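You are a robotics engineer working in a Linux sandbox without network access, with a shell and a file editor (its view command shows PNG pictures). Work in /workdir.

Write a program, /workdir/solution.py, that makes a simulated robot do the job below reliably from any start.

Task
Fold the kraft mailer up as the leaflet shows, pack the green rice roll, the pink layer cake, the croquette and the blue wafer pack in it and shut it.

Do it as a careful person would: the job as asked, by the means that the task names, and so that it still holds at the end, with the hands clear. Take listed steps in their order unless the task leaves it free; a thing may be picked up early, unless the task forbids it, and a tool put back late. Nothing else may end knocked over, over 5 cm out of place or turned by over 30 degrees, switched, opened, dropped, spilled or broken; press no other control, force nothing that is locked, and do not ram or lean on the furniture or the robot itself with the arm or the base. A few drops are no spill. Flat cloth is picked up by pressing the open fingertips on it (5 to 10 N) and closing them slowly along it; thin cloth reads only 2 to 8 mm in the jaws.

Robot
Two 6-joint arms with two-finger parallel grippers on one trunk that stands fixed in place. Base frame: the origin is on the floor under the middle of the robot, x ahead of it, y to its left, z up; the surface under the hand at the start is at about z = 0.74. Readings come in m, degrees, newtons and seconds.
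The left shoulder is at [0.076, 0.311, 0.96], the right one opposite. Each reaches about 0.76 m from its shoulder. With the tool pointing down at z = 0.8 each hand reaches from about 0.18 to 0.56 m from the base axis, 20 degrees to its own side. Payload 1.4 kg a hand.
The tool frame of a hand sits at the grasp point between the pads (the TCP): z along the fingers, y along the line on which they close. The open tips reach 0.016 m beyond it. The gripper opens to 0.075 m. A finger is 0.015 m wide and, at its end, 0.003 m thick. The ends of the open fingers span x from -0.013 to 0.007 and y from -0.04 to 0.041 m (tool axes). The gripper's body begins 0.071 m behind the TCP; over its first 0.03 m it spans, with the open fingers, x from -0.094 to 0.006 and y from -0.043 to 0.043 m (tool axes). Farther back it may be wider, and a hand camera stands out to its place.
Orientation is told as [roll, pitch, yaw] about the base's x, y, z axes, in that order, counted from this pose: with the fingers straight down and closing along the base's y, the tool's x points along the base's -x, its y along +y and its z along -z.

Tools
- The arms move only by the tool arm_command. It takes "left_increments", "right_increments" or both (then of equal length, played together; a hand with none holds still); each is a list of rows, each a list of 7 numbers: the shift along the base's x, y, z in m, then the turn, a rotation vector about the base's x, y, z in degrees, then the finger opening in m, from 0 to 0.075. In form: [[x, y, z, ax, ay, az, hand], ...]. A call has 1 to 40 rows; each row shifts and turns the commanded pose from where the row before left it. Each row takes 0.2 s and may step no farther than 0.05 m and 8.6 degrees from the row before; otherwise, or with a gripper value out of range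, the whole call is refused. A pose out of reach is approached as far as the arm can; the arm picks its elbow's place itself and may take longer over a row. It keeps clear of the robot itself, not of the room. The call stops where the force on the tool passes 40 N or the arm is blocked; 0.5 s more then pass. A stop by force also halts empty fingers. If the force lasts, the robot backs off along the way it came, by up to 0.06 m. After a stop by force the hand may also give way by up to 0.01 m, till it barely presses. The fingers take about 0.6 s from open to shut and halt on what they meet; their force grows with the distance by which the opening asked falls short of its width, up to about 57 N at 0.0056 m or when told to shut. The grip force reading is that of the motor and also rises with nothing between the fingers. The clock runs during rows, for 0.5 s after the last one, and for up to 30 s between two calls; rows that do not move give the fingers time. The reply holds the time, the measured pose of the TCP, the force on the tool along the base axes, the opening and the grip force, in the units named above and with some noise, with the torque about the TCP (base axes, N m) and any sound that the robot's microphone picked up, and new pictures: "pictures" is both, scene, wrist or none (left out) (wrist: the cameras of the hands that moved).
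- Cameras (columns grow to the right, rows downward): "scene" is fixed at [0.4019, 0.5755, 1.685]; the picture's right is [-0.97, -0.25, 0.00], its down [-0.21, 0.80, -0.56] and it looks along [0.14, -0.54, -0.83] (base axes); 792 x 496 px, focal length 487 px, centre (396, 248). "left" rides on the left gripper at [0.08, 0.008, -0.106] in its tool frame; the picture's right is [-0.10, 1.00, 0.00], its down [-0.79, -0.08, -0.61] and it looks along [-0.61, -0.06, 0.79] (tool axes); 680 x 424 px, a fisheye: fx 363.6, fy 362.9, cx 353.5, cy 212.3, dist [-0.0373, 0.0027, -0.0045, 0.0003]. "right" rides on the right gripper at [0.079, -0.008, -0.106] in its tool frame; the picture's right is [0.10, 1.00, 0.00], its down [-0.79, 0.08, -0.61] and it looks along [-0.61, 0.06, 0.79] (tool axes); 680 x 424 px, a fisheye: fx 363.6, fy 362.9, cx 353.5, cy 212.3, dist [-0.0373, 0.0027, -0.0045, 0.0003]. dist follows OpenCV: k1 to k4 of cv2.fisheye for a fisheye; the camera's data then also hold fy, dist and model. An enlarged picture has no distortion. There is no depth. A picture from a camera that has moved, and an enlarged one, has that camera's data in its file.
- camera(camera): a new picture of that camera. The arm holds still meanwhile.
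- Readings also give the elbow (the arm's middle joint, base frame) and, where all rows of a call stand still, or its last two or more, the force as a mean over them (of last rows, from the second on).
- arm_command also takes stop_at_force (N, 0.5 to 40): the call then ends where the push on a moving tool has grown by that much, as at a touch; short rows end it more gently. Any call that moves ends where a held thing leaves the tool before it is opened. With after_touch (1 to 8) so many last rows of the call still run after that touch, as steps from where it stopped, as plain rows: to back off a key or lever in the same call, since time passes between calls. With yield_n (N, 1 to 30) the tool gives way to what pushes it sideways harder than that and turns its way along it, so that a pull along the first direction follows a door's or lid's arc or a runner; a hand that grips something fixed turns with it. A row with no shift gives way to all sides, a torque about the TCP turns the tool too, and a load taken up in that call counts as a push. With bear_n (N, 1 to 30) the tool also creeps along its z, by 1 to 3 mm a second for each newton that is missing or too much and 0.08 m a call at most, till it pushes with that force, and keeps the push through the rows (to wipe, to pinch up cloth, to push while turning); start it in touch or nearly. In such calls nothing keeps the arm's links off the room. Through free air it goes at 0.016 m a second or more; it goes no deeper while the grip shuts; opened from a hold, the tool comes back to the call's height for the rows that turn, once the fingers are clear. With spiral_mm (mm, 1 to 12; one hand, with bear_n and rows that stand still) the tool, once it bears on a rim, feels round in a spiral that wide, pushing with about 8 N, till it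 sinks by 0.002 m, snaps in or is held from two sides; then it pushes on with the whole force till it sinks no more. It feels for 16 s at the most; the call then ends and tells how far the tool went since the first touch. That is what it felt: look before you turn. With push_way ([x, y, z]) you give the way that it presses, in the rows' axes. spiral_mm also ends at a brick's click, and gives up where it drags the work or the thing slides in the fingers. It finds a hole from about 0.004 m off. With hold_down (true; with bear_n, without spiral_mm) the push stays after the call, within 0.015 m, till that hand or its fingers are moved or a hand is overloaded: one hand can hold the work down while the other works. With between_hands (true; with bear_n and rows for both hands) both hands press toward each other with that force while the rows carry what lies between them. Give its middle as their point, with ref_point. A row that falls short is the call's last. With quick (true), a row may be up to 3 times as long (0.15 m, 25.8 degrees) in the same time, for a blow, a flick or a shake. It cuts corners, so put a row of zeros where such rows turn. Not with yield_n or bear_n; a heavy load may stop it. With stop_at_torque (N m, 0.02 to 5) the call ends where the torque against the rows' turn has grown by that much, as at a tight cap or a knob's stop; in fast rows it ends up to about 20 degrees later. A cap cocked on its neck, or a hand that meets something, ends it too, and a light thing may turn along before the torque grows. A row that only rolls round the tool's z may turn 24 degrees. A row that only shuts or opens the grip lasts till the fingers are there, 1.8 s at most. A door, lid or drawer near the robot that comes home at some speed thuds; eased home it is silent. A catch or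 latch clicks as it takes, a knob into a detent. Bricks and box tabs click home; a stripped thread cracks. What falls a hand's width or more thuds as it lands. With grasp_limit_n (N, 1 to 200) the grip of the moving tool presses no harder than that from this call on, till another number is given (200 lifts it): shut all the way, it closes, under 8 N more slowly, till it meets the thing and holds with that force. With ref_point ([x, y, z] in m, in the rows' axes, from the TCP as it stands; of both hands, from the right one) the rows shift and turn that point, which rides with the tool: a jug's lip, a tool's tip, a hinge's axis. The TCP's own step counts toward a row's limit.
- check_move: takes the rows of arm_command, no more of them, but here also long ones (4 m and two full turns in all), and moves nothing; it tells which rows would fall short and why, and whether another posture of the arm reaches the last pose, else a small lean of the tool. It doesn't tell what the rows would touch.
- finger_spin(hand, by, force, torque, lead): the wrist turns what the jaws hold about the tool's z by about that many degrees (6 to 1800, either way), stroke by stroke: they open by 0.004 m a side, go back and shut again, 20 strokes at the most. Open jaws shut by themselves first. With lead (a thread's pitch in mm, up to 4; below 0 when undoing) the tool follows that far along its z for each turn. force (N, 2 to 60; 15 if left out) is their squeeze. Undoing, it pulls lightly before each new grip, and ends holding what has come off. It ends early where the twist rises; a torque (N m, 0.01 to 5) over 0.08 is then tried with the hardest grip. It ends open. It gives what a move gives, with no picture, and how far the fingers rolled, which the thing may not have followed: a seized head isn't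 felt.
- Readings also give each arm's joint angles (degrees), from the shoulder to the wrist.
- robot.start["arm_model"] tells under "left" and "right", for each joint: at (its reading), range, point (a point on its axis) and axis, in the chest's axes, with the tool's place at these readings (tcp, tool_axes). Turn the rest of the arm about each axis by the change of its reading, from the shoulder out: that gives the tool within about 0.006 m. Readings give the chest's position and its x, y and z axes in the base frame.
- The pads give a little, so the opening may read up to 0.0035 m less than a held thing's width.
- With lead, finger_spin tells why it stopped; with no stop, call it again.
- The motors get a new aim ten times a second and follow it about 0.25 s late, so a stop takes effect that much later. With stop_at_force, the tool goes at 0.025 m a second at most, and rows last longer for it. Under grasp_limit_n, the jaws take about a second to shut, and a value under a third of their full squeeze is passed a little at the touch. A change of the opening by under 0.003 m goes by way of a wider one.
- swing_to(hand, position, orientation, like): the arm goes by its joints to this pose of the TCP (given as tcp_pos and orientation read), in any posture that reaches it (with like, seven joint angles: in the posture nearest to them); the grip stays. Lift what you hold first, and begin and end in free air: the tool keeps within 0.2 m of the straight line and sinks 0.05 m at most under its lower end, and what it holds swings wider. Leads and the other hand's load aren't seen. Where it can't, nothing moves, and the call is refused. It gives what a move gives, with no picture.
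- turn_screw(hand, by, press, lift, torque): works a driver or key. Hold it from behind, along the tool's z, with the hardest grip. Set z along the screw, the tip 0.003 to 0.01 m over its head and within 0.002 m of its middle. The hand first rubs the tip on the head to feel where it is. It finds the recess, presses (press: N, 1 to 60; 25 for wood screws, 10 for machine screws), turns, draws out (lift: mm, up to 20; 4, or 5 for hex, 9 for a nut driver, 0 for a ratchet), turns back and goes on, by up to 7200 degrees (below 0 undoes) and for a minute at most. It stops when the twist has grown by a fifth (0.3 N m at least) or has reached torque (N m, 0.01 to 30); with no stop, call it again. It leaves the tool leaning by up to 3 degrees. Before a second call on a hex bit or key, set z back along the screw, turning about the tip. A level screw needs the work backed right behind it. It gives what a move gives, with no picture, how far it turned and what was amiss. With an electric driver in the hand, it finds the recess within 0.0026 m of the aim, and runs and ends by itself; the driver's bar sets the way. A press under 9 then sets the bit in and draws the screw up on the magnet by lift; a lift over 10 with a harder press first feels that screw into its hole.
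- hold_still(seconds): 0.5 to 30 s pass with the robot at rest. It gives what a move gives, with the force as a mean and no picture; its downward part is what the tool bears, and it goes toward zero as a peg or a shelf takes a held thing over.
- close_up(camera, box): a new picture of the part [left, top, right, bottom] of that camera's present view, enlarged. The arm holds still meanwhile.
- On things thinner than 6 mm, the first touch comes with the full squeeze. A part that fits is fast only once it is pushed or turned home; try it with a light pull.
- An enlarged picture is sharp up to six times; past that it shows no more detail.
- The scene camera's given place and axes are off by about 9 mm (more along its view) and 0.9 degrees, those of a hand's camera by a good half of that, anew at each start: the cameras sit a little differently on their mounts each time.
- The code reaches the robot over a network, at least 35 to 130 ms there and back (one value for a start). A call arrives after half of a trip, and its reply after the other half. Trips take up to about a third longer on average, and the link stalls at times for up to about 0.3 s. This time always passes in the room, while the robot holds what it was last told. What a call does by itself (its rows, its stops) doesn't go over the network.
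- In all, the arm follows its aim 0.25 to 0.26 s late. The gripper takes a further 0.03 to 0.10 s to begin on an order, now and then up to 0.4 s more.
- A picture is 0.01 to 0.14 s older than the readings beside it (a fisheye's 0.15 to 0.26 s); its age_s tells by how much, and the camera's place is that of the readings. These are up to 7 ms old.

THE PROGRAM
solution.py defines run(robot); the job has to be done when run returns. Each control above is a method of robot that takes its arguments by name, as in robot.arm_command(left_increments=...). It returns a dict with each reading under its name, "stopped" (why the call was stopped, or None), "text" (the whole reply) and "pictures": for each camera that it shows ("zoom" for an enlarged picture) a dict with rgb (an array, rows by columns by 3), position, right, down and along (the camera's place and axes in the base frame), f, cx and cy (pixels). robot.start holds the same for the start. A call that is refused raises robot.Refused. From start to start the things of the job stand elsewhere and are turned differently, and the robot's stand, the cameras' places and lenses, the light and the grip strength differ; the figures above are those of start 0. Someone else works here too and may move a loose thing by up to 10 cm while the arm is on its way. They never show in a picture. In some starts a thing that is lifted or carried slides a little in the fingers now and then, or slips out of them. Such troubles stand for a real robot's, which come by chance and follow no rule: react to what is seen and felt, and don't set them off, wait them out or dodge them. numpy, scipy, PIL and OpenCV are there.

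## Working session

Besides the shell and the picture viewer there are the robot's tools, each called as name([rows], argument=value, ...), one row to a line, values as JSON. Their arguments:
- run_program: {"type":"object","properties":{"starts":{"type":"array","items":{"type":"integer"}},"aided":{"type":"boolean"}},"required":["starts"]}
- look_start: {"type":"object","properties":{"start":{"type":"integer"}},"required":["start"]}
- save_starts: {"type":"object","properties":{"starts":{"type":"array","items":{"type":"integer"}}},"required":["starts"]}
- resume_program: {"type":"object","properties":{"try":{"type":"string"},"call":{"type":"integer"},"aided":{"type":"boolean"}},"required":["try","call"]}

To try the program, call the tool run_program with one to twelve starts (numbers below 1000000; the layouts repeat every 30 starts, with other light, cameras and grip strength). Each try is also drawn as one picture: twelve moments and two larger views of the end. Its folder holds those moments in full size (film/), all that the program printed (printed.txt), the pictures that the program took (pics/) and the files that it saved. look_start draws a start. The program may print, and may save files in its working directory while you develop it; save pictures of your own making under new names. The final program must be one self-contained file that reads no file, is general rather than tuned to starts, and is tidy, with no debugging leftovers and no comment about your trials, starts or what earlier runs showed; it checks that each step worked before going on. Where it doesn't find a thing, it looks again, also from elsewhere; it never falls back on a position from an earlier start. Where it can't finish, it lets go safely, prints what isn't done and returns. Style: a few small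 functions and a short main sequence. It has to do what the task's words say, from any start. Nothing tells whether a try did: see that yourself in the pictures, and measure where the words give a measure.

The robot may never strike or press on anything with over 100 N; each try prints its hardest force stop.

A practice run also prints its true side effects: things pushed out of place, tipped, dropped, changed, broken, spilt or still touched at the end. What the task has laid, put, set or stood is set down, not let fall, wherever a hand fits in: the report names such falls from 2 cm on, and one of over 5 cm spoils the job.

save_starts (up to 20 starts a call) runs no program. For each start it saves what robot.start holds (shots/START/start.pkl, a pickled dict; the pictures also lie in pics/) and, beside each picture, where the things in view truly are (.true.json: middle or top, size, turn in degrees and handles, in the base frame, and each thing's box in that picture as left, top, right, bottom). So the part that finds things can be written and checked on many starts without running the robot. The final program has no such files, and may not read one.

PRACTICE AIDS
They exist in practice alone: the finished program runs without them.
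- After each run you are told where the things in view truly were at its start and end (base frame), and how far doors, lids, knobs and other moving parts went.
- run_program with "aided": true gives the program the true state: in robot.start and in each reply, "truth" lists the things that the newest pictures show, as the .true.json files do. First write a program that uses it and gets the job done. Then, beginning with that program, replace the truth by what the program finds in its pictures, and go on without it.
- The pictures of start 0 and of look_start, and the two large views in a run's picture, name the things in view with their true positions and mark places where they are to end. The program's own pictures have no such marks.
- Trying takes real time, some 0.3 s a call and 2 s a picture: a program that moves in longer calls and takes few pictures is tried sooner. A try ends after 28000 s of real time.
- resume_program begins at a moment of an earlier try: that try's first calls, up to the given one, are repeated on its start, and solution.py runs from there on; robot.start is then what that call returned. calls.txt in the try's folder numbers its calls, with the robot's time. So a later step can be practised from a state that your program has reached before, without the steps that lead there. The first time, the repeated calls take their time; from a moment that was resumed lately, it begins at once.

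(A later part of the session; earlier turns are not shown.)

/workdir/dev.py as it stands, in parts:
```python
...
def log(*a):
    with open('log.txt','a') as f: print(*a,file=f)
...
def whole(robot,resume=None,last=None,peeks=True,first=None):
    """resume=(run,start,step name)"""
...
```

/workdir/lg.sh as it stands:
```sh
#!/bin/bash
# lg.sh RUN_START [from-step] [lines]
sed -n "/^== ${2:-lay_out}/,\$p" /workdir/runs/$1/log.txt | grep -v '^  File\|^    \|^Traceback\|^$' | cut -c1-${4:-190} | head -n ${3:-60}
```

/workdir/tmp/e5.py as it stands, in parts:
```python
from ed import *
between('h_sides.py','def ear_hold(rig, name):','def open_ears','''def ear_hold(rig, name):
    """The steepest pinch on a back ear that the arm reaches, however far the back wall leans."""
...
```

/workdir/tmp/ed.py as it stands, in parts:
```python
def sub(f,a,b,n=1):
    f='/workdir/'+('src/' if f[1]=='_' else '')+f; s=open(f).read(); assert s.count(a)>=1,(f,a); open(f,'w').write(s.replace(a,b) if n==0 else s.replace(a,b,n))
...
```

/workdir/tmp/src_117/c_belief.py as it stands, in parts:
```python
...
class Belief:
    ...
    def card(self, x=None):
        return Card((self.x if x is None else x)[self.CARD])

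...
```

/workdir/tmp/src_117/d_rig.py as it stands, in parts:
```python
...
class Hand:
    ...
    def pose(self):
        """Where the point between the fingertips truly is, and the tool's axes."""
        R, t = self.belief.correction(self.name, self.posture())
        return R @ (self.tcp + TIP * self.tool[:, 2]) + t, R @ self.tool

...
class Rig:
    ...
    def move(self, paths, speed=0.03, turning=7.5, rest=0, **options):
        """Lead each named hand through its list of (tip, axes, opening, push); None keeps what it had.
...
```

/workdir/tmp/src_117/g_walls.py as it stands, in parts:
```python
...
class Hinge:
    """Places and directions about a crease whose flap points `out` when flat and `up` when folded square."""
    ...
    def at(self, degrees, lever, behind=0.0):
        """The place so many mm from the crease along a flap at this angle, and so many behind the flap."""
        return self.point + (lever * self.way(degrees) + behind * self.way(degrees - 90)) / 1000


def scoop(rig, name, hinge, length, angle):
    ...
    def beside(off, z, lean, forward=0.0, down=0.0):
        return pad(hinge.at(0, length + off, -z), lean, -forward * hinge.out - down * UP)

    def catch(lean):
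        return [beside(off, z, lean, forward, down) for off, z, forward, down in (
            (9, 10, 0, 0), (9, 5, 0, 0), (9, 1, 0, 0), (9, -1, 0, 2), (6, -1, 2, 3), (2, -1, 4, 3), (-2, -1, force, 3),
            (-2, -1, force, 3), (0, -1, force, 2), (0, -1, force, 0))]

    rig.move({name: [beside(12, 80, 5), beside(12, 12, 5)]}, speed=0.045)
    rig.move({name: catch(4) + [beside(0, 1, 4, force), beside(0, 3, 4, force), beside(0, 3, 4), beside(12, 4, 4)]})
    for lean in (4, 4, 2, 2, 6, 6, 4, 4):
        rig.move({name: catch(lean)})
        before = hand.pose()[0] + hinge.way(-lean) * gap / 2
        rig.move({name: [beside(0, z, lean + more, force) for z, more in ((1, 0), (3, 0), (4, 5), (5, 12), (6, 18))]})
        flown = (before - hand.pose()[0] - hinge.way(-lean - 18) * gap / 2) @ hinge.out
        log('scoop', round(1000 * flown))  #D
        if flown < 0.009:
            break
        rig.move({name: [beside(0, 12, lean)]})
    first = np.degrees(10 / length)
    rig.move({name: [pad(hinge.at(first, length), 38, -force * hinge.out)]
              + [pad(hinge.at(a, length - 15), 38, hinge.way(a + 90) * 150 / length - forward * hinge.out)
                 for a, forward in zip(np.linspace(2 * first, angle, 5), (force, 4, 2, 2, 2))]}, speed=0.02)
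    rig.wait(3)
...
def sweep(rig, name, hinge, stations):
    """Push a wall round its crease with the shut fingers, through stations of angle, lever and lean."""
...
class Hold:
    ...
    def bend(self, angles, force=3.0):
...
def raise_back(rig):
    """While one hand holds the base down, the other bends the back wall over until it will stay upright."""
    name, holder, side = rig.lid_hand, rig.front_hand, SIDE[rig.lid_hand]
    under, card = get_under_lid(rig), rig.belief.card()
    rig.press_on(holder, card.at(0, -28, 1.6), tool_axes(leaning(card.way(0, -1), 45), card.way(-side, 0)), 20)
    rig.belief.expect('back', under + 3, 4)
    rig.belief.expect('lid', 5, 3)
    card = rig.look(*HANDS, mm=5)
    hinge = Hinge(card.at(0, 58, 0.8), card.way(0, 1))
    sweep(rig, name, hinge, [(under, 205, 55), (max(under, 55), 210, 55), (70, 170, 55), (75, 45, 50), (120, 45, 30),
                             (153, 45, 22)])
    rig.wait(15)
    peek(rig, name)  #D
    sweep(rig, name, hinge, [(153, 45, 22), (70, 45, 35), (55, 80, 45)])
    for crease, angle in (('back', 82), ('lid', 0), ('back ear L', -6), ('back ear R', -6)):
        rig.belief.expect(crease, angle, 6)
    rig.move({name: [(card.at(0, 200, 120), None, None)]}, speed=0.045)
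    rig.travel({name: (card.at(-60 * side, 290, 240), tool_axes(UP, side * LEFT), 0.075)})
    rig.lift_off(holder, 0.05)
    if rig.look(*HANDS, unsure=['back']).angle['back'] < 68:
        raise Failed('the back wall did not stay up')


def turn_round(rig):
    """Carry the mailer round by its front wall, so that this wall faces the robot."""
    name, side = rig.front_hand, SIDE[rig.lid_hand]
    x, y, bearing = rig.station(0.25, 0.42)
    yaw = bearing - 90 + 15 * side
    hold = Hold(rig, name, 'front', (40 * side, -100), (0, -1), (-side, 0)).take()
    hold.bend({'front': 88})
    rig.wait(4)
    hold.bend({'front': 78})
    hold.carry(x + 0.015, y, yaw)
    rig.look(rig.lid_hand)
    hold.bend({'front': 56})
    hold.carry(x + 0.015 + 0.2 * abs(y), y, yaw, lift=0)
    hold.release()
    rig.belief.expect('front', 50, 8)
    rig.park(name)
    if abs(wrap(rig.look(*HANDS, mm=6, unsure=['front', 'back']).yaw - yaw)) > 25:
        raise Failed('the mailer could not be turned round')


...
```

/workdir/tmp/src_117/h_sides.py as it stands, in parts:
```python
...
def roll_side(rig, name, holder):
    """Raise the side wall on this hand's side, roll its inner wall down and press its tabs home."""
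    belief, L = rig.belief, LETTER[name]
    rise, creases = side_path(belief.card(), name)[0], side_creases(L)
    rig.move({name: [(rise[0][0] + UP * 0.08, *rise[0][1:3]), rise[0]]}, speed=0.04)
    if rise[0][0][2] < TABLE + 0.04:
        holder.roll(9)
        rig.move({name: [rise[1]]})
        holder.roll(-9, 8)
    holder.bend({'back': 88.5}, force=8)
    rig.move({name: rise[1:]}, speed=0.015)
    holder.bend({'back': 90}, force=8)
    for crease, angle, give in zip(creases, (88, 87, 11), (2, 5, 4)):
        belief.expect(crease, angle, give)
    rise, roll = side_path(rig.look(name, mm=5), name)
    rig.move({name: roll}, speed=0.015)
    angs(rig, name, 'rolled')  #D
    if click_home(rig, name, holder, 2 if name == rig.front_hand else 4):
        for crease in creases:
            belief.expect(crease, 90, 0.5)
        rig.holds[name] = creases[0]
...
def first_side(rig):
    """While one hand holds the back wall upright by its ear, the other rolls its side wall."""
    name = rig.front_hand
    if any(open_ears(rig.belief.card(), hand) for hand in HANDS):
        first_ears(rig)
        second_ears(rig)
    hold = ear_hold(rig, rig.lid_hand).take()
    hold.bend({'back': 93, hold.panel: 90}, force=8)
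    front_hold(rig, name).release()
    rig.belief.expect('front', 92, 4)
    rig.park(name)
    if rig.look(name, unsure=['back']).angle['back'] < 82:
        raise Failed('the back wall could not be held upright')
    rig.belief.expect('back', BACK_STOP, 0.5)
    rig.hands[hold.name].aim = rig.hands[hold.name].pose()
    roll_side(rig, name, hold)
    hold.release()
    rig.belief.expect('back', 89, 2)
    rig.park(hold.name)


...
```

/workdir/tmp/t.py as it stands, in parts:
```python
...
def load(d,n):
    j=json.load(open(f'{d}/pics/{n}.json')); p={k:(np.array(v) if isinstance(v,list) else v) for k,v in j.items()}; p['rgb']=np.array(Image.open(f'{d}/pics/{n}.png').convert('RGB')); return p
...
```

```bash
cd /workdir; cat runs/119*/log.txt runs/120*/log.txt | cut -c1-260
```

```text
131 l148 r121 0.97 E(376,-18,-179) T-E(-4,0,1)
142 l78 r75 0.94>0.97 JUMP {'front': -7} E(374,-13,-180) T-E(-2,-1,1) front 25/24 back 5/4 lid 5/5
147 (35, 208, 55) {'back': 23.9, 'lid': 13.3, 'tuck': 4.9} [0.372, -0.014, 0.741] -179.0 0 tip [  0. 232. 111.] aim [ -0. 230. 118.] F [-2.  3. -1.]
152 (55, 210, 55) {'back': 43.7, 'lid': 12.9, 'tuck': 4.3} [0.372, -0.014, 0.741] -179.0 0 tip [  0. 183. 165.] aim [  0. 181. 171.] F [-3.  3. -1.]
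157 (70, 170, 55) {'back': 59.6, 'lid': 14.7, 'tuck': 1.4} [0.372, -0.014, 0.741] -179.0 0 tip [ -1. 120. 162.] aim [  0. 119. 160.] F [-4.  4.  2.]
162 (71, 140, 54) {'back': 65.0, 'lid': 7.7, 'tuck': 0.8} [0.372, -0.014, 0.741] -179.0 0 tip [ -1. 108. 130.] aim [  0. 106. 132.] F [-1.  2.  1.]
167 (72, 110, 53) {'back': 67.1, 'lid': 6.3, 'tuck': 0.7} [0.372, -0.014, 0.741] -179.0 0 tip [ -1.  96. 103.] aim [  0.  95. 104.] F [0. 1. 1.]
172 (73, 80, 52) {'back': 70.0, 'lid': 3.5, 'tuck': 0.6} [0.372, -0.014, 0.741] -179.0 0 tip [ 0. 84. 75.] aim [ 0. 84. 76.] F [0. 1. 2.]
177 (75, 45, 50) {'back': 82.5, 'lid': -0.1, 'tuck': 0.6} [0.372, -0.014, 0.741] -179.0 0 tip [ 1. 65. 60.] aim [-0. 73. 43.] F [2. 3. 5.]
182 (120, 45, 30) {'back': 120.5, 'lid': 1.5, 'tuck': 0.6} [0.372, -0.014, 0.741] -179.0 0 tip [ 1. 30. 44.] aim [ 0. 38. 41.] F [2. 2. 2.]
187 (153, 45, 22) {'back': 142.4, 'lid': -1.4, 'tuck': 0.6} [0.372, -0.014, 0.741] -179.0 0 tip [ 2. 19. 28.] aim [ 0. 19. 24.] F [1. 4. 6.]
244 l114 0.99 E(421,4,-90) T-E(-4,4,0) beL 101/89 beR 101/91
take left back ear L [1.4 1.5 1.1]
251 r162 0.99 E(417,1,-91) T-E(0,7,1) tilt1 back 92/93 beL 90/90 beR 101/91
261 rise {'back': 90.2, 'lid': None, 'wR': None, 'front': None, 'oR': 10.6, 'tR': 7.5, 'iR': 7.1, 'beL': 90.4, 'beR': None, 'feR': None} [0.416, 0.008, 0.741] -91.0 0 tip [196. -15.   8.] aim [196. -15.  12.] F [ 1. -1. -0.]
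    holder [435.5  98.9 781.5] [-3.6  0.9  7.3]
266 rise {'back': 90.2, 'lid': None, 'wR': None, 'front': 90.8, 'oR': 25.3, 'tR': 8.0, 'iR': 7.5, 'beL': 91.0, 'beR': None, 'feR': None} [0.416, 0.009, 0.742] -91.0 0 tip [186. -15.  55.] aim [188. -15.  54.] F [ 0.  3. -2.]
    holder [435.7  99.  781.5] [-3.8  0.6  8.3]
271 rise {'back': 91.1, 'lid': None, 'wR': 0.6, 'front': None, 'oR': 41.9, 'tR': 8.2, 'iR': 7.6, 'beL': 92.1, 'beR': None, 'feR': None} [0.414, 0.01, 0.743] -92.0 1 tip [163. -16.  88.] aim [166. -15.  86.] F [ 1.  2. -1.]
    holder [435.9  99.  781.5] [-3.2  1.9  7.5]
276 rise {'back': 90.1, 'lid': None, 'wR': 0.6, 'front': None, 'oR': 62.7, 'tR': 7.5, 'iR': 7.0, 'beL': 92.8, 'beR': None, 'feR': None} [0.414, 0.011, 0.742] -93.0 0 tip [140. -17. 101.] aim [143. -15. 100.] F [ 0.  2. -0.]
    holder [435.8  99.  781.4] [-3.1  1.2  7.5]
281 rise {'back': 90.1, 'lid': None, 'wR': 0.6, 'front': None, 'oR': 82.9, 'tR': 7.0, 'iR': 6.5, 'beL': 93.3, 'beR': None, 'feR': None} [0.413, 0.011, 0.742] -93.0 0 tip [114. -17. 108.] aim [116. -15. 104.] F [ 1. -0. -1.]
    holder [435.9  98.9 781.4] [-1.9  0.8  7.1]
286 rise {'back': None, 'lid': None, 'wR': 0.6, 'front': None, 'oR': 90.5, 'tR': 17.4, 'iR': 14.1, 'beL': 94.5, 'beR': 100.9, 'feR': 93.9} [0.411, 0.013, 0.742] -95.0 0 tip [ 85. -16.  95.] aim [ 90. -15.  94.] F [ 1. -2.  1.]
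    holder [436.1  98.9 781.4] [-2.9  1.8  7. ]
291 rise {'back': None, 'lid': None, 'wR': 0.6, 'front': None, 'oR': 90.5, 'tR': 46.4, 'iR': 14.1, 'beL': 94.5, 'beR': 100.9, 'feR': None} [0.411, 0.013, 0.741] -95.0 0 tip [ 69. -15.  78.] aim [ 75. -15.  76.] F [ 1. -1.  3.]
    holder [436.1  98.9 781.3] [-2.7  1.   8.5]
296 rise {'back': None, 'lid': None, 'wR': 0.6, 'front': None, 'oR': 88.4, 'tR': 86.3, 'iR': 11.3, 'beL': 94.8, 'beR': 100.9, 'feR': 93.9} [0.411, 0.013, 0.741] -95.0 0 tip [ 67. -16.  51.] aim [ 68. -15.  53.] F [1. 1. 2.]
    holder [436.2  98.8 781.3] [-3.3  0.7  7.3]
```

```bash
cd /workdir && for r in runs/118_* runs/109_*; do echo $(basename $r) $(sed -n '/^== crease_front/,/^== raise_back/p' $r/log.txt | grep -E '^scoop|RETRY|^[0-9]+ [lr]' | sed -E 's/^scoop //; s/^RETRY.*/RETRY/; s/^[0-9]+ ([lr]).*T-E\(([^)]*)\).*/[\1 \2]/' | tr '\n' ' '); done; grep -h -A1 "stopped in row.*force" runs/1[01]*/log.txt | grep RETRY | sort | uniq -c; cat src/b_card.py | sed -n 1,75p
```

```text
118_start121 [r -10,3,1] 1 [r -12,4,0]
118_start124 [l 0,-4,0] 18 16 10 10 16 20 18 17 [l -3,-1,1] 10 19 11 11 7 [l -3,0,1]
118_start126 [l 4,-0,-1] 0 [l 6,-0,-1] 8 [l 8,-0,-1] 15 15 1 [l 7,0,-1]
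118_start133 [l 6,-1,-1] -1 [l 3,-0,-0]
118_start134 [r -3,-1,0] 0 [r -4,-0,0]
118_start135 [r -1,-1,-0] 9 6 [r 7,-2,0] 12 13 13 13 13 13 12 0 [r 8,-3,0]
118_start138 [r 3,3,0] -1 [r 6,4,0]
118_start139 [l -3,0,-1] -2 [l 1,-4,-0] -1 [l 1,-4,-0] -3 [l 1,-5,-0] -2 [l 2,-5,-0] RETRY [l 0,-5,-1] [l 1,-4,-1] 0 [l 2,-5,-1]
118_start140 [l -3,-1,-1] -1 [l 2,-3,-1] 7 [l 3,-3,-1] -1 [l 3,-3,-1] 12 5 [l 3,-3,-1] RETRY [l 2,-3,-1] [l 2,-3,-1] 10 13 10 0 [l 3,-4,-1] 0 [l 2,-4,-1]
118_start146 [r -1,-0,0] 0 [r 0,-1,1]
109_start100 [l -7,0,0] 0 [l -9,1,0]
109_start101 [r 4,4,0] 0 [r 6,4,0]
109_start102 [r 0,-2,-0] 0 [r 2,-2,-0]
109_start116 [r -1,1,-0] 0 [r 0,0,-0]
109_start91 [r -11,0,1] 0 [r -13,2,0]
109_start92 [l -8,-4,0] 0 [l -7,-7,0]
109_start93 [r 1,-3,-0] 1 [r 0,-2,-0]
109_start96 [l 5,2,-1] 1 [l 6,1,-1]
109_start97 [r -7,-1,-0] 1 [r -7,-1,-0]
109_start99 [r 0,1,0] 0 [r 2,3,0]
      1 RETRY lay_out a hand was stopped on its way
      1 RETRY left_wing a hand was stopped on its way
      1 RETRY raise_front a hand was stopped on its way
      2 RETRY turn_round a hand was stopped on its way
# ---------------------------------------------------------------- the mailer

def mirrored(half):
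    return half + [(-u, v) for u, v in half[::-1] if u]


def die_cut():
    """Each panel's parent, a point on its crease, the way it points from there, and its outline."""
    panels = {
        'base': (None, (0, 0), (0, 1), mirrored([(91.7, -58), (91.7, 58)])),
        'front': ('base', (0, -58), (0, -1),
                  mirrored([(0, -108.5), (5, -109.5), (9.2, -113.6), (11, -118.9), (89.4, -118.9), (89.4, -58)])),
        'back': ('base', (0, 58), (0, 1), mirrored([(89.4, 58), (89.4, 120)])),
        'lid': ('back', (0, 120), (0, 1), mirrored([(83.3, 120), (83.3, 233.8)])),
        'tuck': ('lid', (0, 233.8), (0, 1),
                 mirrored([(79.5, 233.8), (79.5, 267), (78, 276.5), (72.6, 284.6), (65.9, 289.1), (58.2, 290.7)])),
    }
    ear = [(89.4, 59.7), (139, 59.7), (142.8, 64), (142.8, 101.7), (118, 115.8), (89.4, 117.8)]
    for s, side in ((-1, 'L'), (1, 'R')):
        for name, parent, outline in (
                ('front ear', 'front', [(u, -v) for u, v in ear]),
                ('back ear', 'back', ear),
                ('outer', 'base', [(91.7, -58), (153.7, -58), (153.7, 58), (91.7, 58)]),
                ('top', 'outer ' + side, [(153.7, -55.5), (158.6, -55.3), (158.6, 55.3), (153.7, 55.5)]),
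                ('inner', 'top ' + side, [(158.6, -55.3), (218.2, -52.3), (218.2, -41), (220.2, -40), (220.2, -21),
                                          (218.2, -20), (218.2, 20), (220.2, 21), (220.2, 40), (218.2, 41),
                                          (218.2, 52.3), (158.6, 55.3)]),
                ('wing', 'lid', [(83.3, 122.2), (92, 123.3), (100.4, 127), (110.2, 134), (121, 145.4),
                                 (129.2, 156.4), (137.3, 169.5), (137.3, 209.5), (83.3, 229.5)])):
            panels[f'{name} {side}'] = (parent, (s * outline[0][0], 0), (s, 0), [(s * u, v) for u, v in outline])
    return panels


PANELS = die_cut()
NAMES = list(PANELS)
CREASES = NAMES[1:]
HALF_CARD = 0.0008
HUB = (0, 56)


def rim_samples(step=6.0):
    """Points along every panel's rim in the flat blank, their outward directions, and their panels."""
    points, normals, owners = [], [], []
    for k, (_, _, _, outline) in enumerate(PANELS.values()):
        corners = np.array(outline, float)
        sense = np.sign(cv2.contourArea(corners.astype(np.float32), True))
        for a, b in zip(corners, np.roll(corners, -1, 0)):
            n = int(np.linalg.norm(b - a) / step + 0.4)
            for i in range(n):
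                points.append([*(a + (b - a) * (i + 0.5) / n), 0.0])
                normals.append(sense * unit([b[1] - a[1], a[0] - b[0], 0.0]))
                owners.append(k)
    return np.array(points) / 1000, np.array(normals), np.array(owners)


def panel_map():
    """The number of the panel at each half millimetre of the flat blank, or -1."""
    image = np.full((1200, 1200), -1, np.int16)
    for k, (_, _, _, outline) in enumerate(PANELS.values()):
        cv2.fillPoly(image, [np.round((np.array(outline) + 300) * 2).astype(np.int32)], k)
    return image


def lineage():
    """Which creases carry which panels."""
    table = np.zeros((len(NAMES), len(CREASES)), bool)
    for k, name in enumerate(NAMES):
        while name != 'base':
            table[k, CREASES.index(name)] = True
            name = PANELS[name][0]
    return table


RIM, RIM_OUT, RIM_PANEL = rim_samples()
PANEL_MAP = panel_map()
```

```bash
cd /workdir && ./lg.sh 118_start139 crease_front 16 120; ./lg.sh 118_start140 crease_front 26 120; ./lg.sh 118_start126 crease_front 10 120; cat > tmp/sc.py <<'E'
import pickle,sys,glob,numpy as np
np.set_printoptions(precision=1,suppress=True,linewidth=220)
d,h,a,b=sys.argv[1],sys.argv[2],int(sys.argv[3]),int(sys.argv[4])
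for n in range(a,b+1):
    r=pickle.load(open(f'runs/{d}/rec/{n:04d}.pkl','rb'))
    if r['call']=='camera': print(n,'cam',[(t['name'][13:],t.get('now'),t.get('centre')) for t in r.get('truth',[]) if t['name'].endswith(('front wall','mailer'))]); continue
    rows=r['kw'].get(h+'_increments')
    print(n,len(rows) if rows else '-',np.sum(rows,0)[:3]*1000 if rows else '',np.array(r[h+'_tcp_pos'])*1000,r[h+'_orientation'],r[h+'_wrist_force'])
E
python tmp/sc.py 118_start139 left 52 76
```

```text
== crease_front 64
70 l172 0.96 E(376,64,-175) T-E(-3,0,-1)
scoop -2
79 l112 0.85>0.90 JUMP {'front': -27} E(372,68,-176) T-E(1,-4,-0)
scoop -1
88 l114 0.93 E(372,68,-176) T-E(1,-4,-0)
scoop -3
97 l114 0.93 E(372,69,-176) T-E(1,-5,-0)
scoop -2
106 l115 0.93 E(371,69,-176) T-E(2,-5,-0)
RETRY crease_front the front wall could not be lifted off the table
116 l195 r160 s141 0.86 E(373,68,-175) T-E(0,-5,-1)
122 l174 0.89 E(374,71,-175) T-E(1,-4,-1)
scoop 0
131 l105 0.91 E(373,72,-175) T-E(2,-5,-1) front 40/39
== raise_back 133
== crease_front 58
64 l119 0.94 E(387,22,176) T-E(-3,-1,-1)
scoop -1
73 l110 0.97 E(382,24,176) T-E(2,-3,-1)
scoop 7
82 l110 0.97 E(381,24,176) T-E(3,-3,-1)
scoop -1
91 l111 0.97 E(381,24,176) T-E(3,-3,-1)
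scoop 12
scoop 5
103 l109 0.97 E(381,24,176) T-E(3,-3,-1)
RETRY crease_front the front wall could not be lifted off the table
113 l147 r169 s162 0.93 E(382,23,176) T-E(2,-3,-1)
119 l113 0.90 E(383,25,176) T-E(2,-3,-1)
scoop 10
scoop 13
scoop 10
scoop 0
137 l110 0.97 E(382,26,176) T-E(3,-4,-1)
scoop 0
146 l109 0.96 E(383,26,176) T-E(2,-4,-1) front 42/42
== raise_back 148
152 l144 r125 0.96 E(386,25,177) T-E(-1,-3,-2)
163 l63 r82 0.96 E(385,28,176) T-E(2,-3,-1) front 29/28 back 5/5 lid 5/6
172 l86 r122 1.00 E(386,32,177) T-E(1,-6,-2) back 84/83 lid 0/4
== turn_round 172
== crease_front 54
60 l171 0.99 E(383,91,-177) T-E(4,-0,-1)
scoop 0
69 l110 0.95 E(381,91,-177) T-E(6,-0,-1)
scoop 8
78 l110 0.95 E(380,91,-177) T-E(8,-0,-1)
scoop 15
scoop 15
scoop 1
93 l108 0.94 E(381,91,-177) T-E(7,0,-1) front 41/42
52 -  [377.2 263.1 994.4] [2.0, -0.2, -89.0] [2.0, -1.3, 2.1]
53 cam [('', None, [0.343, 0.092, 0.741]), ('front wall', 0.2, [0.326, 0.179, 0.741])]
54 cam [('', None, [0.343, 0.092, 0.741]), ('front wall', 0.2, [0.326, 0.179, 0.741])]
55 cam [('', None, [0.343, 0.092, 0.741]), ('front wall', 0.2, [0.326, 0.179, 0.741])]
56 14 [ -36.9 -146.5 -224.2] [342.2 118.9 776.2] [-10.6, -1.3, 1.0] [0.1, 0.7, 1.7]
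57 5 [  0.2  -0.1 -17.9] [343.3 118.4 758.4] [-10.6, -1.3, 1.1] [-0.6, -0.1, 4.1]
58 13 [ 82.3 -34.9  -7.5] [405.7  85.9 758.1] [-8.6, 2.3, 1.0] [-9.2, 4.2, 7.4]
59 5 [-17.1   1.5  67.3] [404.6  86.6 811.1] [-11.0, -1.7, 1.3] [5.1, -3.3, -1.0]
60 14 [-26.4 179.5 184.8] [378.3 261.9 997.9] [2.3, -0.3, -88.7] [4.7, -0.4, 1.2]
61 -  [378.5 262.1 997.9] [2.3, -0.3, -88.8] [1.0, -1.6, -1.0]
62 cam [('', None, [0.372, 0.06, 0.741]), ('front wall', 0.2, [0.366, 0.149, 0.741])]
63 cam [('', None, [0.372, 0.06, 0.741]), ('front wall', 0.2, [0.366, 0.149, 0.741])]
64 cam [('', None, [0.372, 0.06, 0.741]), ('front wall', 0.2, [0.366, 0.149, 0.741])]
65 -  [378.5 262.1 998.2] [2.4, -0.4, -88.8] [-0.1, -1.9, -0.1]
66 -  [378.6 262.2 998.2] [2.4, -0.4, -88.8] [0.8, -0.6, -0.7]
67 -  [378.6 262.2 998.2] [2.4, -0.4, -88.8] [0.3, -0.4, 0.2]
68 -  [378.6 262.2 998.3] [2.4, -0.4, -88.8] [1.4, -0.1, 0.5]
69 -  [378.6 262.2 998.3] [2.4, -0.4, -88.8] [-0.1, -0.8, -0.7]
70 cam [('', None, [0.373, 0.064, 0.741]), ('front wall', 0.2, [0.367, 0.152, 0.741])]
71 15 [  19.5 -104.5 -224.2] [400.8 159.8 779.8] [-5.6, -1.6, 5.6] [0.3, -0.8, 1.5]
72 14 [ 5.5  4.5 -1.1] [404.1 162.4 774.1] [-4.8, -2.0, 5.7] [3.7, -1.2, 0.0]
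73 10 [ -1.7 -34.6  -2.9] [401.7 130.2 769.4] [-8.3, -0.7, 5.0] [1.4, -0.1, -0.2]
74 5 [ 0.9 11.5 22. ] [402.4 141.5 791.6] [-26.4, -1.1, 4.5] [5.1, -1.8, -1.5]
75 8 [  1.8 -39.3  49.4] [404.6 102.5 840.8] [-41.7, -1.2, 4.0] [-0.5, -0.7, -0.3]
76 -  [404.7 102.5 840.9] [-41.7, -1.3, 3.9] [-0.3, 0.1, -0.4]
```

```bash
cd /workdir && python tmp/sc.py 118_start139 left 79 88; python tmp/sc.py 118_start139 left 122 131;  python tmp/sc.py 118_start133 left 40 64 | tail -14; grep -n "crease_front" runs/118_start133/log.txt;  python tmp/sc.py 118_start140 left 64 91
```

```text
79 cam [('', None, [0.373, 0.064, 0.741]), ('front wall', 0.2, [0.367, 0.152, 0.741])]
80 7 [-10.7   6.6 -83.7] [395.  165.2 777.2] [-6.2, -1.2, 5.4] [0.7, 0.8, 1.8]
81 14 [ 4.8  3.3 -1. ] [398.5 165.4 771.3] [-5.1, -1.7, 5.2] [2.3, -1.7, -0.1]
82 10 [ -1.3 -34.3  -2.9] [394.5 133.9 766.6] [-8.2, -0.1, 4.7] [-1.1, 0.0, -1.9]
83 5 [ 0.8 11.3 22.1] [396.5 144.  791. ] [-26.5, -1.0, 4.1] [2.6, -1.0, 0.2]
84 8 [  1.9 -39.1  49.4] [396.9 106.7 839.6] [-42.0, -0.7, 4.0] [-0.2, 1.0, -0.7]
85 -  [396.9 106.7 839.6] [-42.0, -0.7, 4.0] [-0.2, 0.6, -1.0]
86 3 [-1.  55.5 15.4] [396.5 160.8 854.4] [-38.6, -1.3, 5.1] [-0.2, -0.8, -1.7]
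87 -  [396.5 160.8 854.3] [-38.6, -1.3, 5.1] [-0.2, 0.5, -0.9]
88 cam [('', None, [0.373, 0.064, 0.741]), ('front wall', 0.2, [0.367, 0.152, 0.741])]
122 cam [('', None, [0.375, 0.067, 0.741]), ('front wall', 0.2, [0.368, 0.156, 0.741])]
123 15 [  36.2 -149.8 -200. ] [395.3 166.9 774.9] [-6.0, -1.4, 6.0] [-0.7, 0.6, -0.1]
124 14 [ 5.1  4.3 -1.3] [398.7 168.9 768.6] [-5.1, -1.8, 6.1] [0.5, -1.3, 0.2]
125 10 [ -1.  -34.3  -2.9] [396.8 150.3 762.1] [-5.7, -0.7, 5.7] [6.6, 1.2, -2.9]
126 5 [ 0.7 11.4 22.3] [396.2 159.  780.6] [-23.5, -1.1, 5.2] [-3.2, 0.7, 0.4]
127 8 [  2.6 -38.8  49.4] [399.4 121.8 828.4] [-38.8, -0.5, 5.3] [3.1, 2.7, -1.6]
128 -  [399.4 121.6 828.4] [-38.8, -0.5, 5.3] [0.5, 2.3, -1.5]
129 3 [-1.5 55.3 15.5] [399.2 165.4 851. ] [-38.4, -1.6, 5.5] [4.3, 0.6, -1.8]
130 -  [399.2 165.3 850.9] [-38.4, -1.5, 5.5] [0.3, -0.8, -1.9]
131 cam [('', None, [0.375, 0.067, 0.741]), ('front wall', 40.1, [0.369, 0.148, 0.761])]
51 -  [381.6 248.2 986.3] [-0.5, -0.4, -88.6] [-0.9, -0.3, -2.4]
52 -  [381.7 248.2 986.4] [-0.5, -0.4, -88.6] [-0.5, -0.9, -1.1]
53 -  [381.7 248.2 986.5] [-0.5, -0.4, -88.6] [-1.1, -1.8, -0.7]
54 -  [381.7 248.2 986.5] [-0.5, -0.4, -88.6] [-1.0, -0.3, -0.9]
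55 cam [('', None, [0.373, 0.042, 0.741]), ('front wall', 0.3, [0.363, 0.13, 0.741])]
56 15 [  -1.1 -103.7 -225.7] [383.7 146.6 764.6] [-5.2, 1.3, 8.2] [1.3, 1.4, 2.8]
57 14 [ 6.3  4.2 -1.6] [386.8 148.2 760. ] [-4.5, 0.5, 8.1] [3.2, -0.8, -0.9]
58 10 [ -0.  -33.1  -2.4] [384.9 129.  759. ] [-4.5, 1.6, 8.0] [-1.0, 1.3, 0.8]
59 5 [ 1.   9.7 23.2] [384.2 136.5 774. ] [-23.6, 1.6, 7.4] [-2.6, 1.2, 0.1]
60 8 [  5.8 -37.8  48.4] [390.9  99.1 820.6] [-38.5, 1.6, 7.8] [-0.8, 3.9, -1.4]
61 -  [390.9  98.8 820.8] [-38.6, 1.6, 7.8] [0.6, 2.6, -2.4]
62 3 [-2.9 53.  16.7] [389.  139.2 844.7] [-38.5, 0.7, 7.8] [2.4, -1.6, -3.4]
63 -  [388.6 139.1 844.4] [-38.5, 0.8, 7.8] [0.8, -0.3, -1.3]
64 cam [('', None, [0.373, 0.041, 0.741]), ('front wall', 37.9, [0.364, 0.123, 0.76])]
13:== crease_front 49
64 cam [('', None, [0.384, 0.021, 0.741]), ('front wall', 0.2, [0.392, 0.109, 0.741])]
65 14 [  47.5 -124.1 -226. ] [431.2 113.7 779. ] [-4.9, -1.6, -1.3] [-2.5, 2.0, 1.3]
66 14 [ 6.   3.9 -0.6] [432.6 117.8 772.5] [-4.1, -2.1, -1.6] [6.2, -2.6, -2.2]
67 10 [ -8.1 -36.   -3.4] [426.2  84.5 767.2] [-7.4, -0.8, -1.8] [8.0, -4.3, -2.5]
68 5 [ 2.5 11.1 22.1] [428.   93.7 791.1] [-25.6, -0.9, -2.6] [-4.3, 0.3, 1.4]
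69 8 [ -2.5 -38.9  50.6] [423.6  57.1 840.8] [-41.0, -0.2, -3.2] [-0.2, 0.9, -0.4]
70 -  [423.6  56.9 841. ] [-41.0, -0.2, -3.3] [0.4, 0.7, -1.6]
71 3 [ 7.2 57.4 15.7] [430.7 112.6 855.2] [-37.8, -0.7, -2.0] [-5.3, -1.2, -1.5]
72 -  [430.7 112.5 855.4] [-37.8, -0.7, -2.0] [0.6, -0.7, -1.3]
73 cam [('', None, [0.384, 0.021, 0.741]), ('front wall', 0.2, [0.392, 0.109, 0.741])]
74 7 [-14.7   1.9 -87.8] [419.1 112.7 776. ] [-5.0, -1.4, -1.6] [-3.3, 2.2, 0.3]
75 14 [ 5.2  2.3 -0.6] [423.3 115.3 771.4] [-4.4, -2.0, -1.8] [-4.1, 2.0, 0.7]
76 10 [ -7.8 -35.5  -3.1] [417.1  90.6 764.6] [-7.1, -0.4, -1.9] [6.9, -2.9, -2.9]
77 5 [ 2.4 10.8 22.3] [417.7  92.5 789.5] [-26.0, -0.4, -3.1] [3.3, -2.1, -0.5]
78 8 [ -2.4 -38.7  50.6] [413.5  55.9 838.8] [-41.5, 0.2, -3.4] [-0.1, 0.7, -0.7]
79 -  [413.5  55.8 838.8] [-41.5, 0.2, -3.4] [-0.5, 1.1, -1.0]
80 3 [ 7.4 56.6 15.7] [420.6 108.8 852.1] [-38.3, -0.1, -2.0] [0.1, -0.7, -1.6]
81 -  [420.7 108.8 851.9] [-38.3, -0.1, -2.0] [0.2, -0.8, -0.5]
82 cam [('', None, [0.384, 0.021, 0.741]), ('front wall', 0.1, [0.392, 0.109, 0.741])]
83 7 [ -5.1   4.2 -85.1] [419.7 114.5 776.5] [-5.2, -1.3, -1.6] [-0.3, 0.3, 1.1]
84 14 [ 5.2  2.3 -0.6] [422.2 114.8 771.9] [-4.7, -1.8, -1.5] [3.1, -2.4, 0.0]
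85 10 [ -7.8 -35.5  -3. ] [414.9  82.7 766. ] [-7.6, -0.6, -2.2] [1.3, -2.3, -1.0]
86 5 [ 2.3 10.9 22.4] [418.4  92.3 790.5] [-26.1, -0.9, -2.9] [3.5, -1.0, -0.6]
87 8 [ -2.4 -38.6  50.6] [415.8  55.5 838.5] [-41.5, -0.4, -3.5] [-2.8, 1.1, -1.2]
88 -  [415.9  55.4 838.8] [-41.5, -0.4, -3.5] [-0.6, 1.3, -0.9]
89 3 [ 7.4 56.6 15.7] [420.2 109.3 852. ] [-38.2, -0.2, -2.3] [0.6, -0.7, -2.0]
90 -  [420.9 109.1 853.1] [-38.2, -0.3, -2.3] [1.3, -0.8, -1.3]
91 cam [('', None, [0.384, 0.021, 0.741]), ('front wall', 0.0, [0.392, 0.109, 0.741])]
```

```bash
cd /workdir && cat tmp/ed.py && cd tmp && python - <<'E'
from ed import *
sub('g_walls',"""    rig.move({name: [beside(12, 80, 5), beside(12, 12, 5)]}, speed=0.045)
""","""    rig.move({name: [beside(12, 80, 5), beside(12, 12, 5)]}, speed=0.045)
    rig.move({name: [beside(12, z, 4, down=down) for z, down in ((5, 0), (1, 0), (-1, 2), (-1, 4), (-1, 6))]})
    log('table felt', round(1000 * (hand.pose()[0] - hand.aim[0])[2], 1))  #D
    hinge = Hinge(hinge.point + UP * (hand.pose()[0] - hand.aim[0])[2], hinge.out)
""")
sub('g_walls',"""        log('scoop', round(1000 * flown))  #D""","""        log('scoop', round(1000 * flown), 'at', round(1000 * (before - hinge.at(0, length)) @ hinge.out), round(1000 * (before - hinge.point)[2]))  #D""")
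sub('g_walls',"""    sweep(rig, name, hinge, [(under, 205, 55), (max(under, 55), 210, 55), (70, 170, 55), (75, 45, 50), (120, 45, 30),
                             (153, 45, 22)])""","""    low = max(under, 38)  # so low that the fingertips pass the tuck flap's crease without catching in it
    sweep(rig, name, hinge, [(under, 205, 55), (low, 205, 55), (low + 2, 163, 55), (70, 160, 55), (75, 45, 50),
                             (120, 45, 30), (153, 45, 22)])""")
sub('g_walls',"""    yaw = bearing - 90 + 15 * side
    hold =""","""    yaw, card = bearing - 90 + 15 * side, rig.belief.card()
    rig.move({name: [(card.at(20 * side, v, 110), None, None) for v in (-70, -150)]}, speed=0.045)
    hold =""")
sub('h_sides',"""    holder.bend({'back': 88.5}, force=8)
    rig.move({name: rise[1:]}, speed=0.015)
    holder.bend({'back': 90}, force=8)
""","""    for back, stretch in ((86, rise[1:-1]), (89, rise[-1:])):
        holder.bend({'back': back}, force=8)
        rig.move({name: stretch}, speed=0.015)
    holder.bend({'back': 90}, force=8)
""")
sub('h_sides',"hold.bend({'back': 93, hold.panel: 90}, force=8)","hold.bend({'back': 93, hold.panel: 84}, force=8)")
E
cd .. && cat > solution.py <<'E'
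import sys; sys.path.insert(0,'/workdir')
from dev import *
def run(robot): whole(robot,last='first_side',peeks=False)
E
python -c "import dev"
```

```text
def sub(f,a,b,n=1):
    f='/workdir/'+('src/' if f[1]=='_' else '')+f; s=open(f).read(); assert s.count(a)>=1,(f,a); open(f,'w').write(s.replace(a,b) if n==0 else s.replace(a,b,n))
def between(f,a,b,new):
    """replace from the start of a up to (not including) b"""
    f='/workdir/'+('src/' if f[1]=='_' else '')+f; s=open(f).read(); i=s.index(a); j=s.index(b,i) if b else len(s); open(f,'w').write(s[:i]+new+s[j:])
Traceback (most recent call last):
  File "<stdin>", line 2, in <module>
  File "/workdir/tmp/ed.py", line 2, in sub
    f='/workdir/'+('src/' if f[1]=='_' else '')+f; s=open(f).read(); assert s.count(a)>=1,(f,a); open(f,'w').write(s.replace(a,b) if n==0 else s.replace(a,b,n))
                                                     ~~~~^^^
FileNotFoundError: [Errno 2] No such file or directory: '/workdir/src/g_walls'
```

```bash
cd /workdir/tmp && python - <<'E'
from ed import *
sub('g_walls.py',"""    rig.move({name: [beside(12, 80, 5), beside(12, 12, 5)]}, speed=0.045)
""","""    rig.move({name: [beside(12, 80, 5), beside(12, 12, 5)]}, speed=0.045)
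    rig.move({name: [beside(12, z, 4, down=down) for z, down in ((5, 0), (1, 0), (-1, 2), (-1, 4), (-1, 6))]})
    log('table felt', round(1000 * (hand.pose()[0] - hand.aim[0])[2], 1))  #D
    hinge = Hinge(hinge.point + UP * (hand.pose()[0] - hand.aim[0])[2], hinge.out)
""")
sub('g_walls.py',"""        log('scoop', round(1000 * flown))  #D""","""        log('scoop', round(1000 * flown), 'at', round(1000 * (before - hinge.at(0, length)) @ hinge.out), round(1000 * (before - hinge.point)[2]))  #D""")
sub('g_walls.py',"""    sweep(rig, name, hinge, [(under, 205, 55), (max(under, 55), 210, 55), (70, 170, 55), (75, 45, 50), (120, 45, 30),
                             (153, 45, 22)])""","""    low = max(under, 38)  # so low that the fingertips pass the tuck flap's crease without catching in it
    sweep(rig, name, hinge, [(under, 205, 55), (low, 205, 55), (low + 2, 163, 55), (70, 160, 55), (75, 45, 50),
                             (120, 45, 30), (153, 45, 22)])""")
sub('g_walls.py',"""    yaw = bearing - 90 + 15 * side
    hold =""","""    yaw = bearing - 90 + 15 * side
    rig.move({name: [(rig.belief.card().at(20 * side, -150, 110), None, None)]}, speed=0.045)
    hold =""")
sub('h_sides.py',"""    holder.bend({'back': 88.5}, force=8)
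    rig.move({name: rise[1:]}, speed=0.015)
    holder.bend({'back': 90}, force=8)
""","""    for back, stretch in ((86, rise[1:-1]), (89, rise[-1:])):
        holder.bend({'back': back}, force=8)
        rig.move({name: stretch}, speed=0.015)
    holder.bend({'back': 90}, force=8)
""")
sub('h_sides.py',"hold.bend({'back': 93, hold.panel: 90}, force=8)","hold.bend({'back': 93, hold.panel: 84}, force=8)")
E
cd .. && python -c "import dev"
```

```text
(no output)
```

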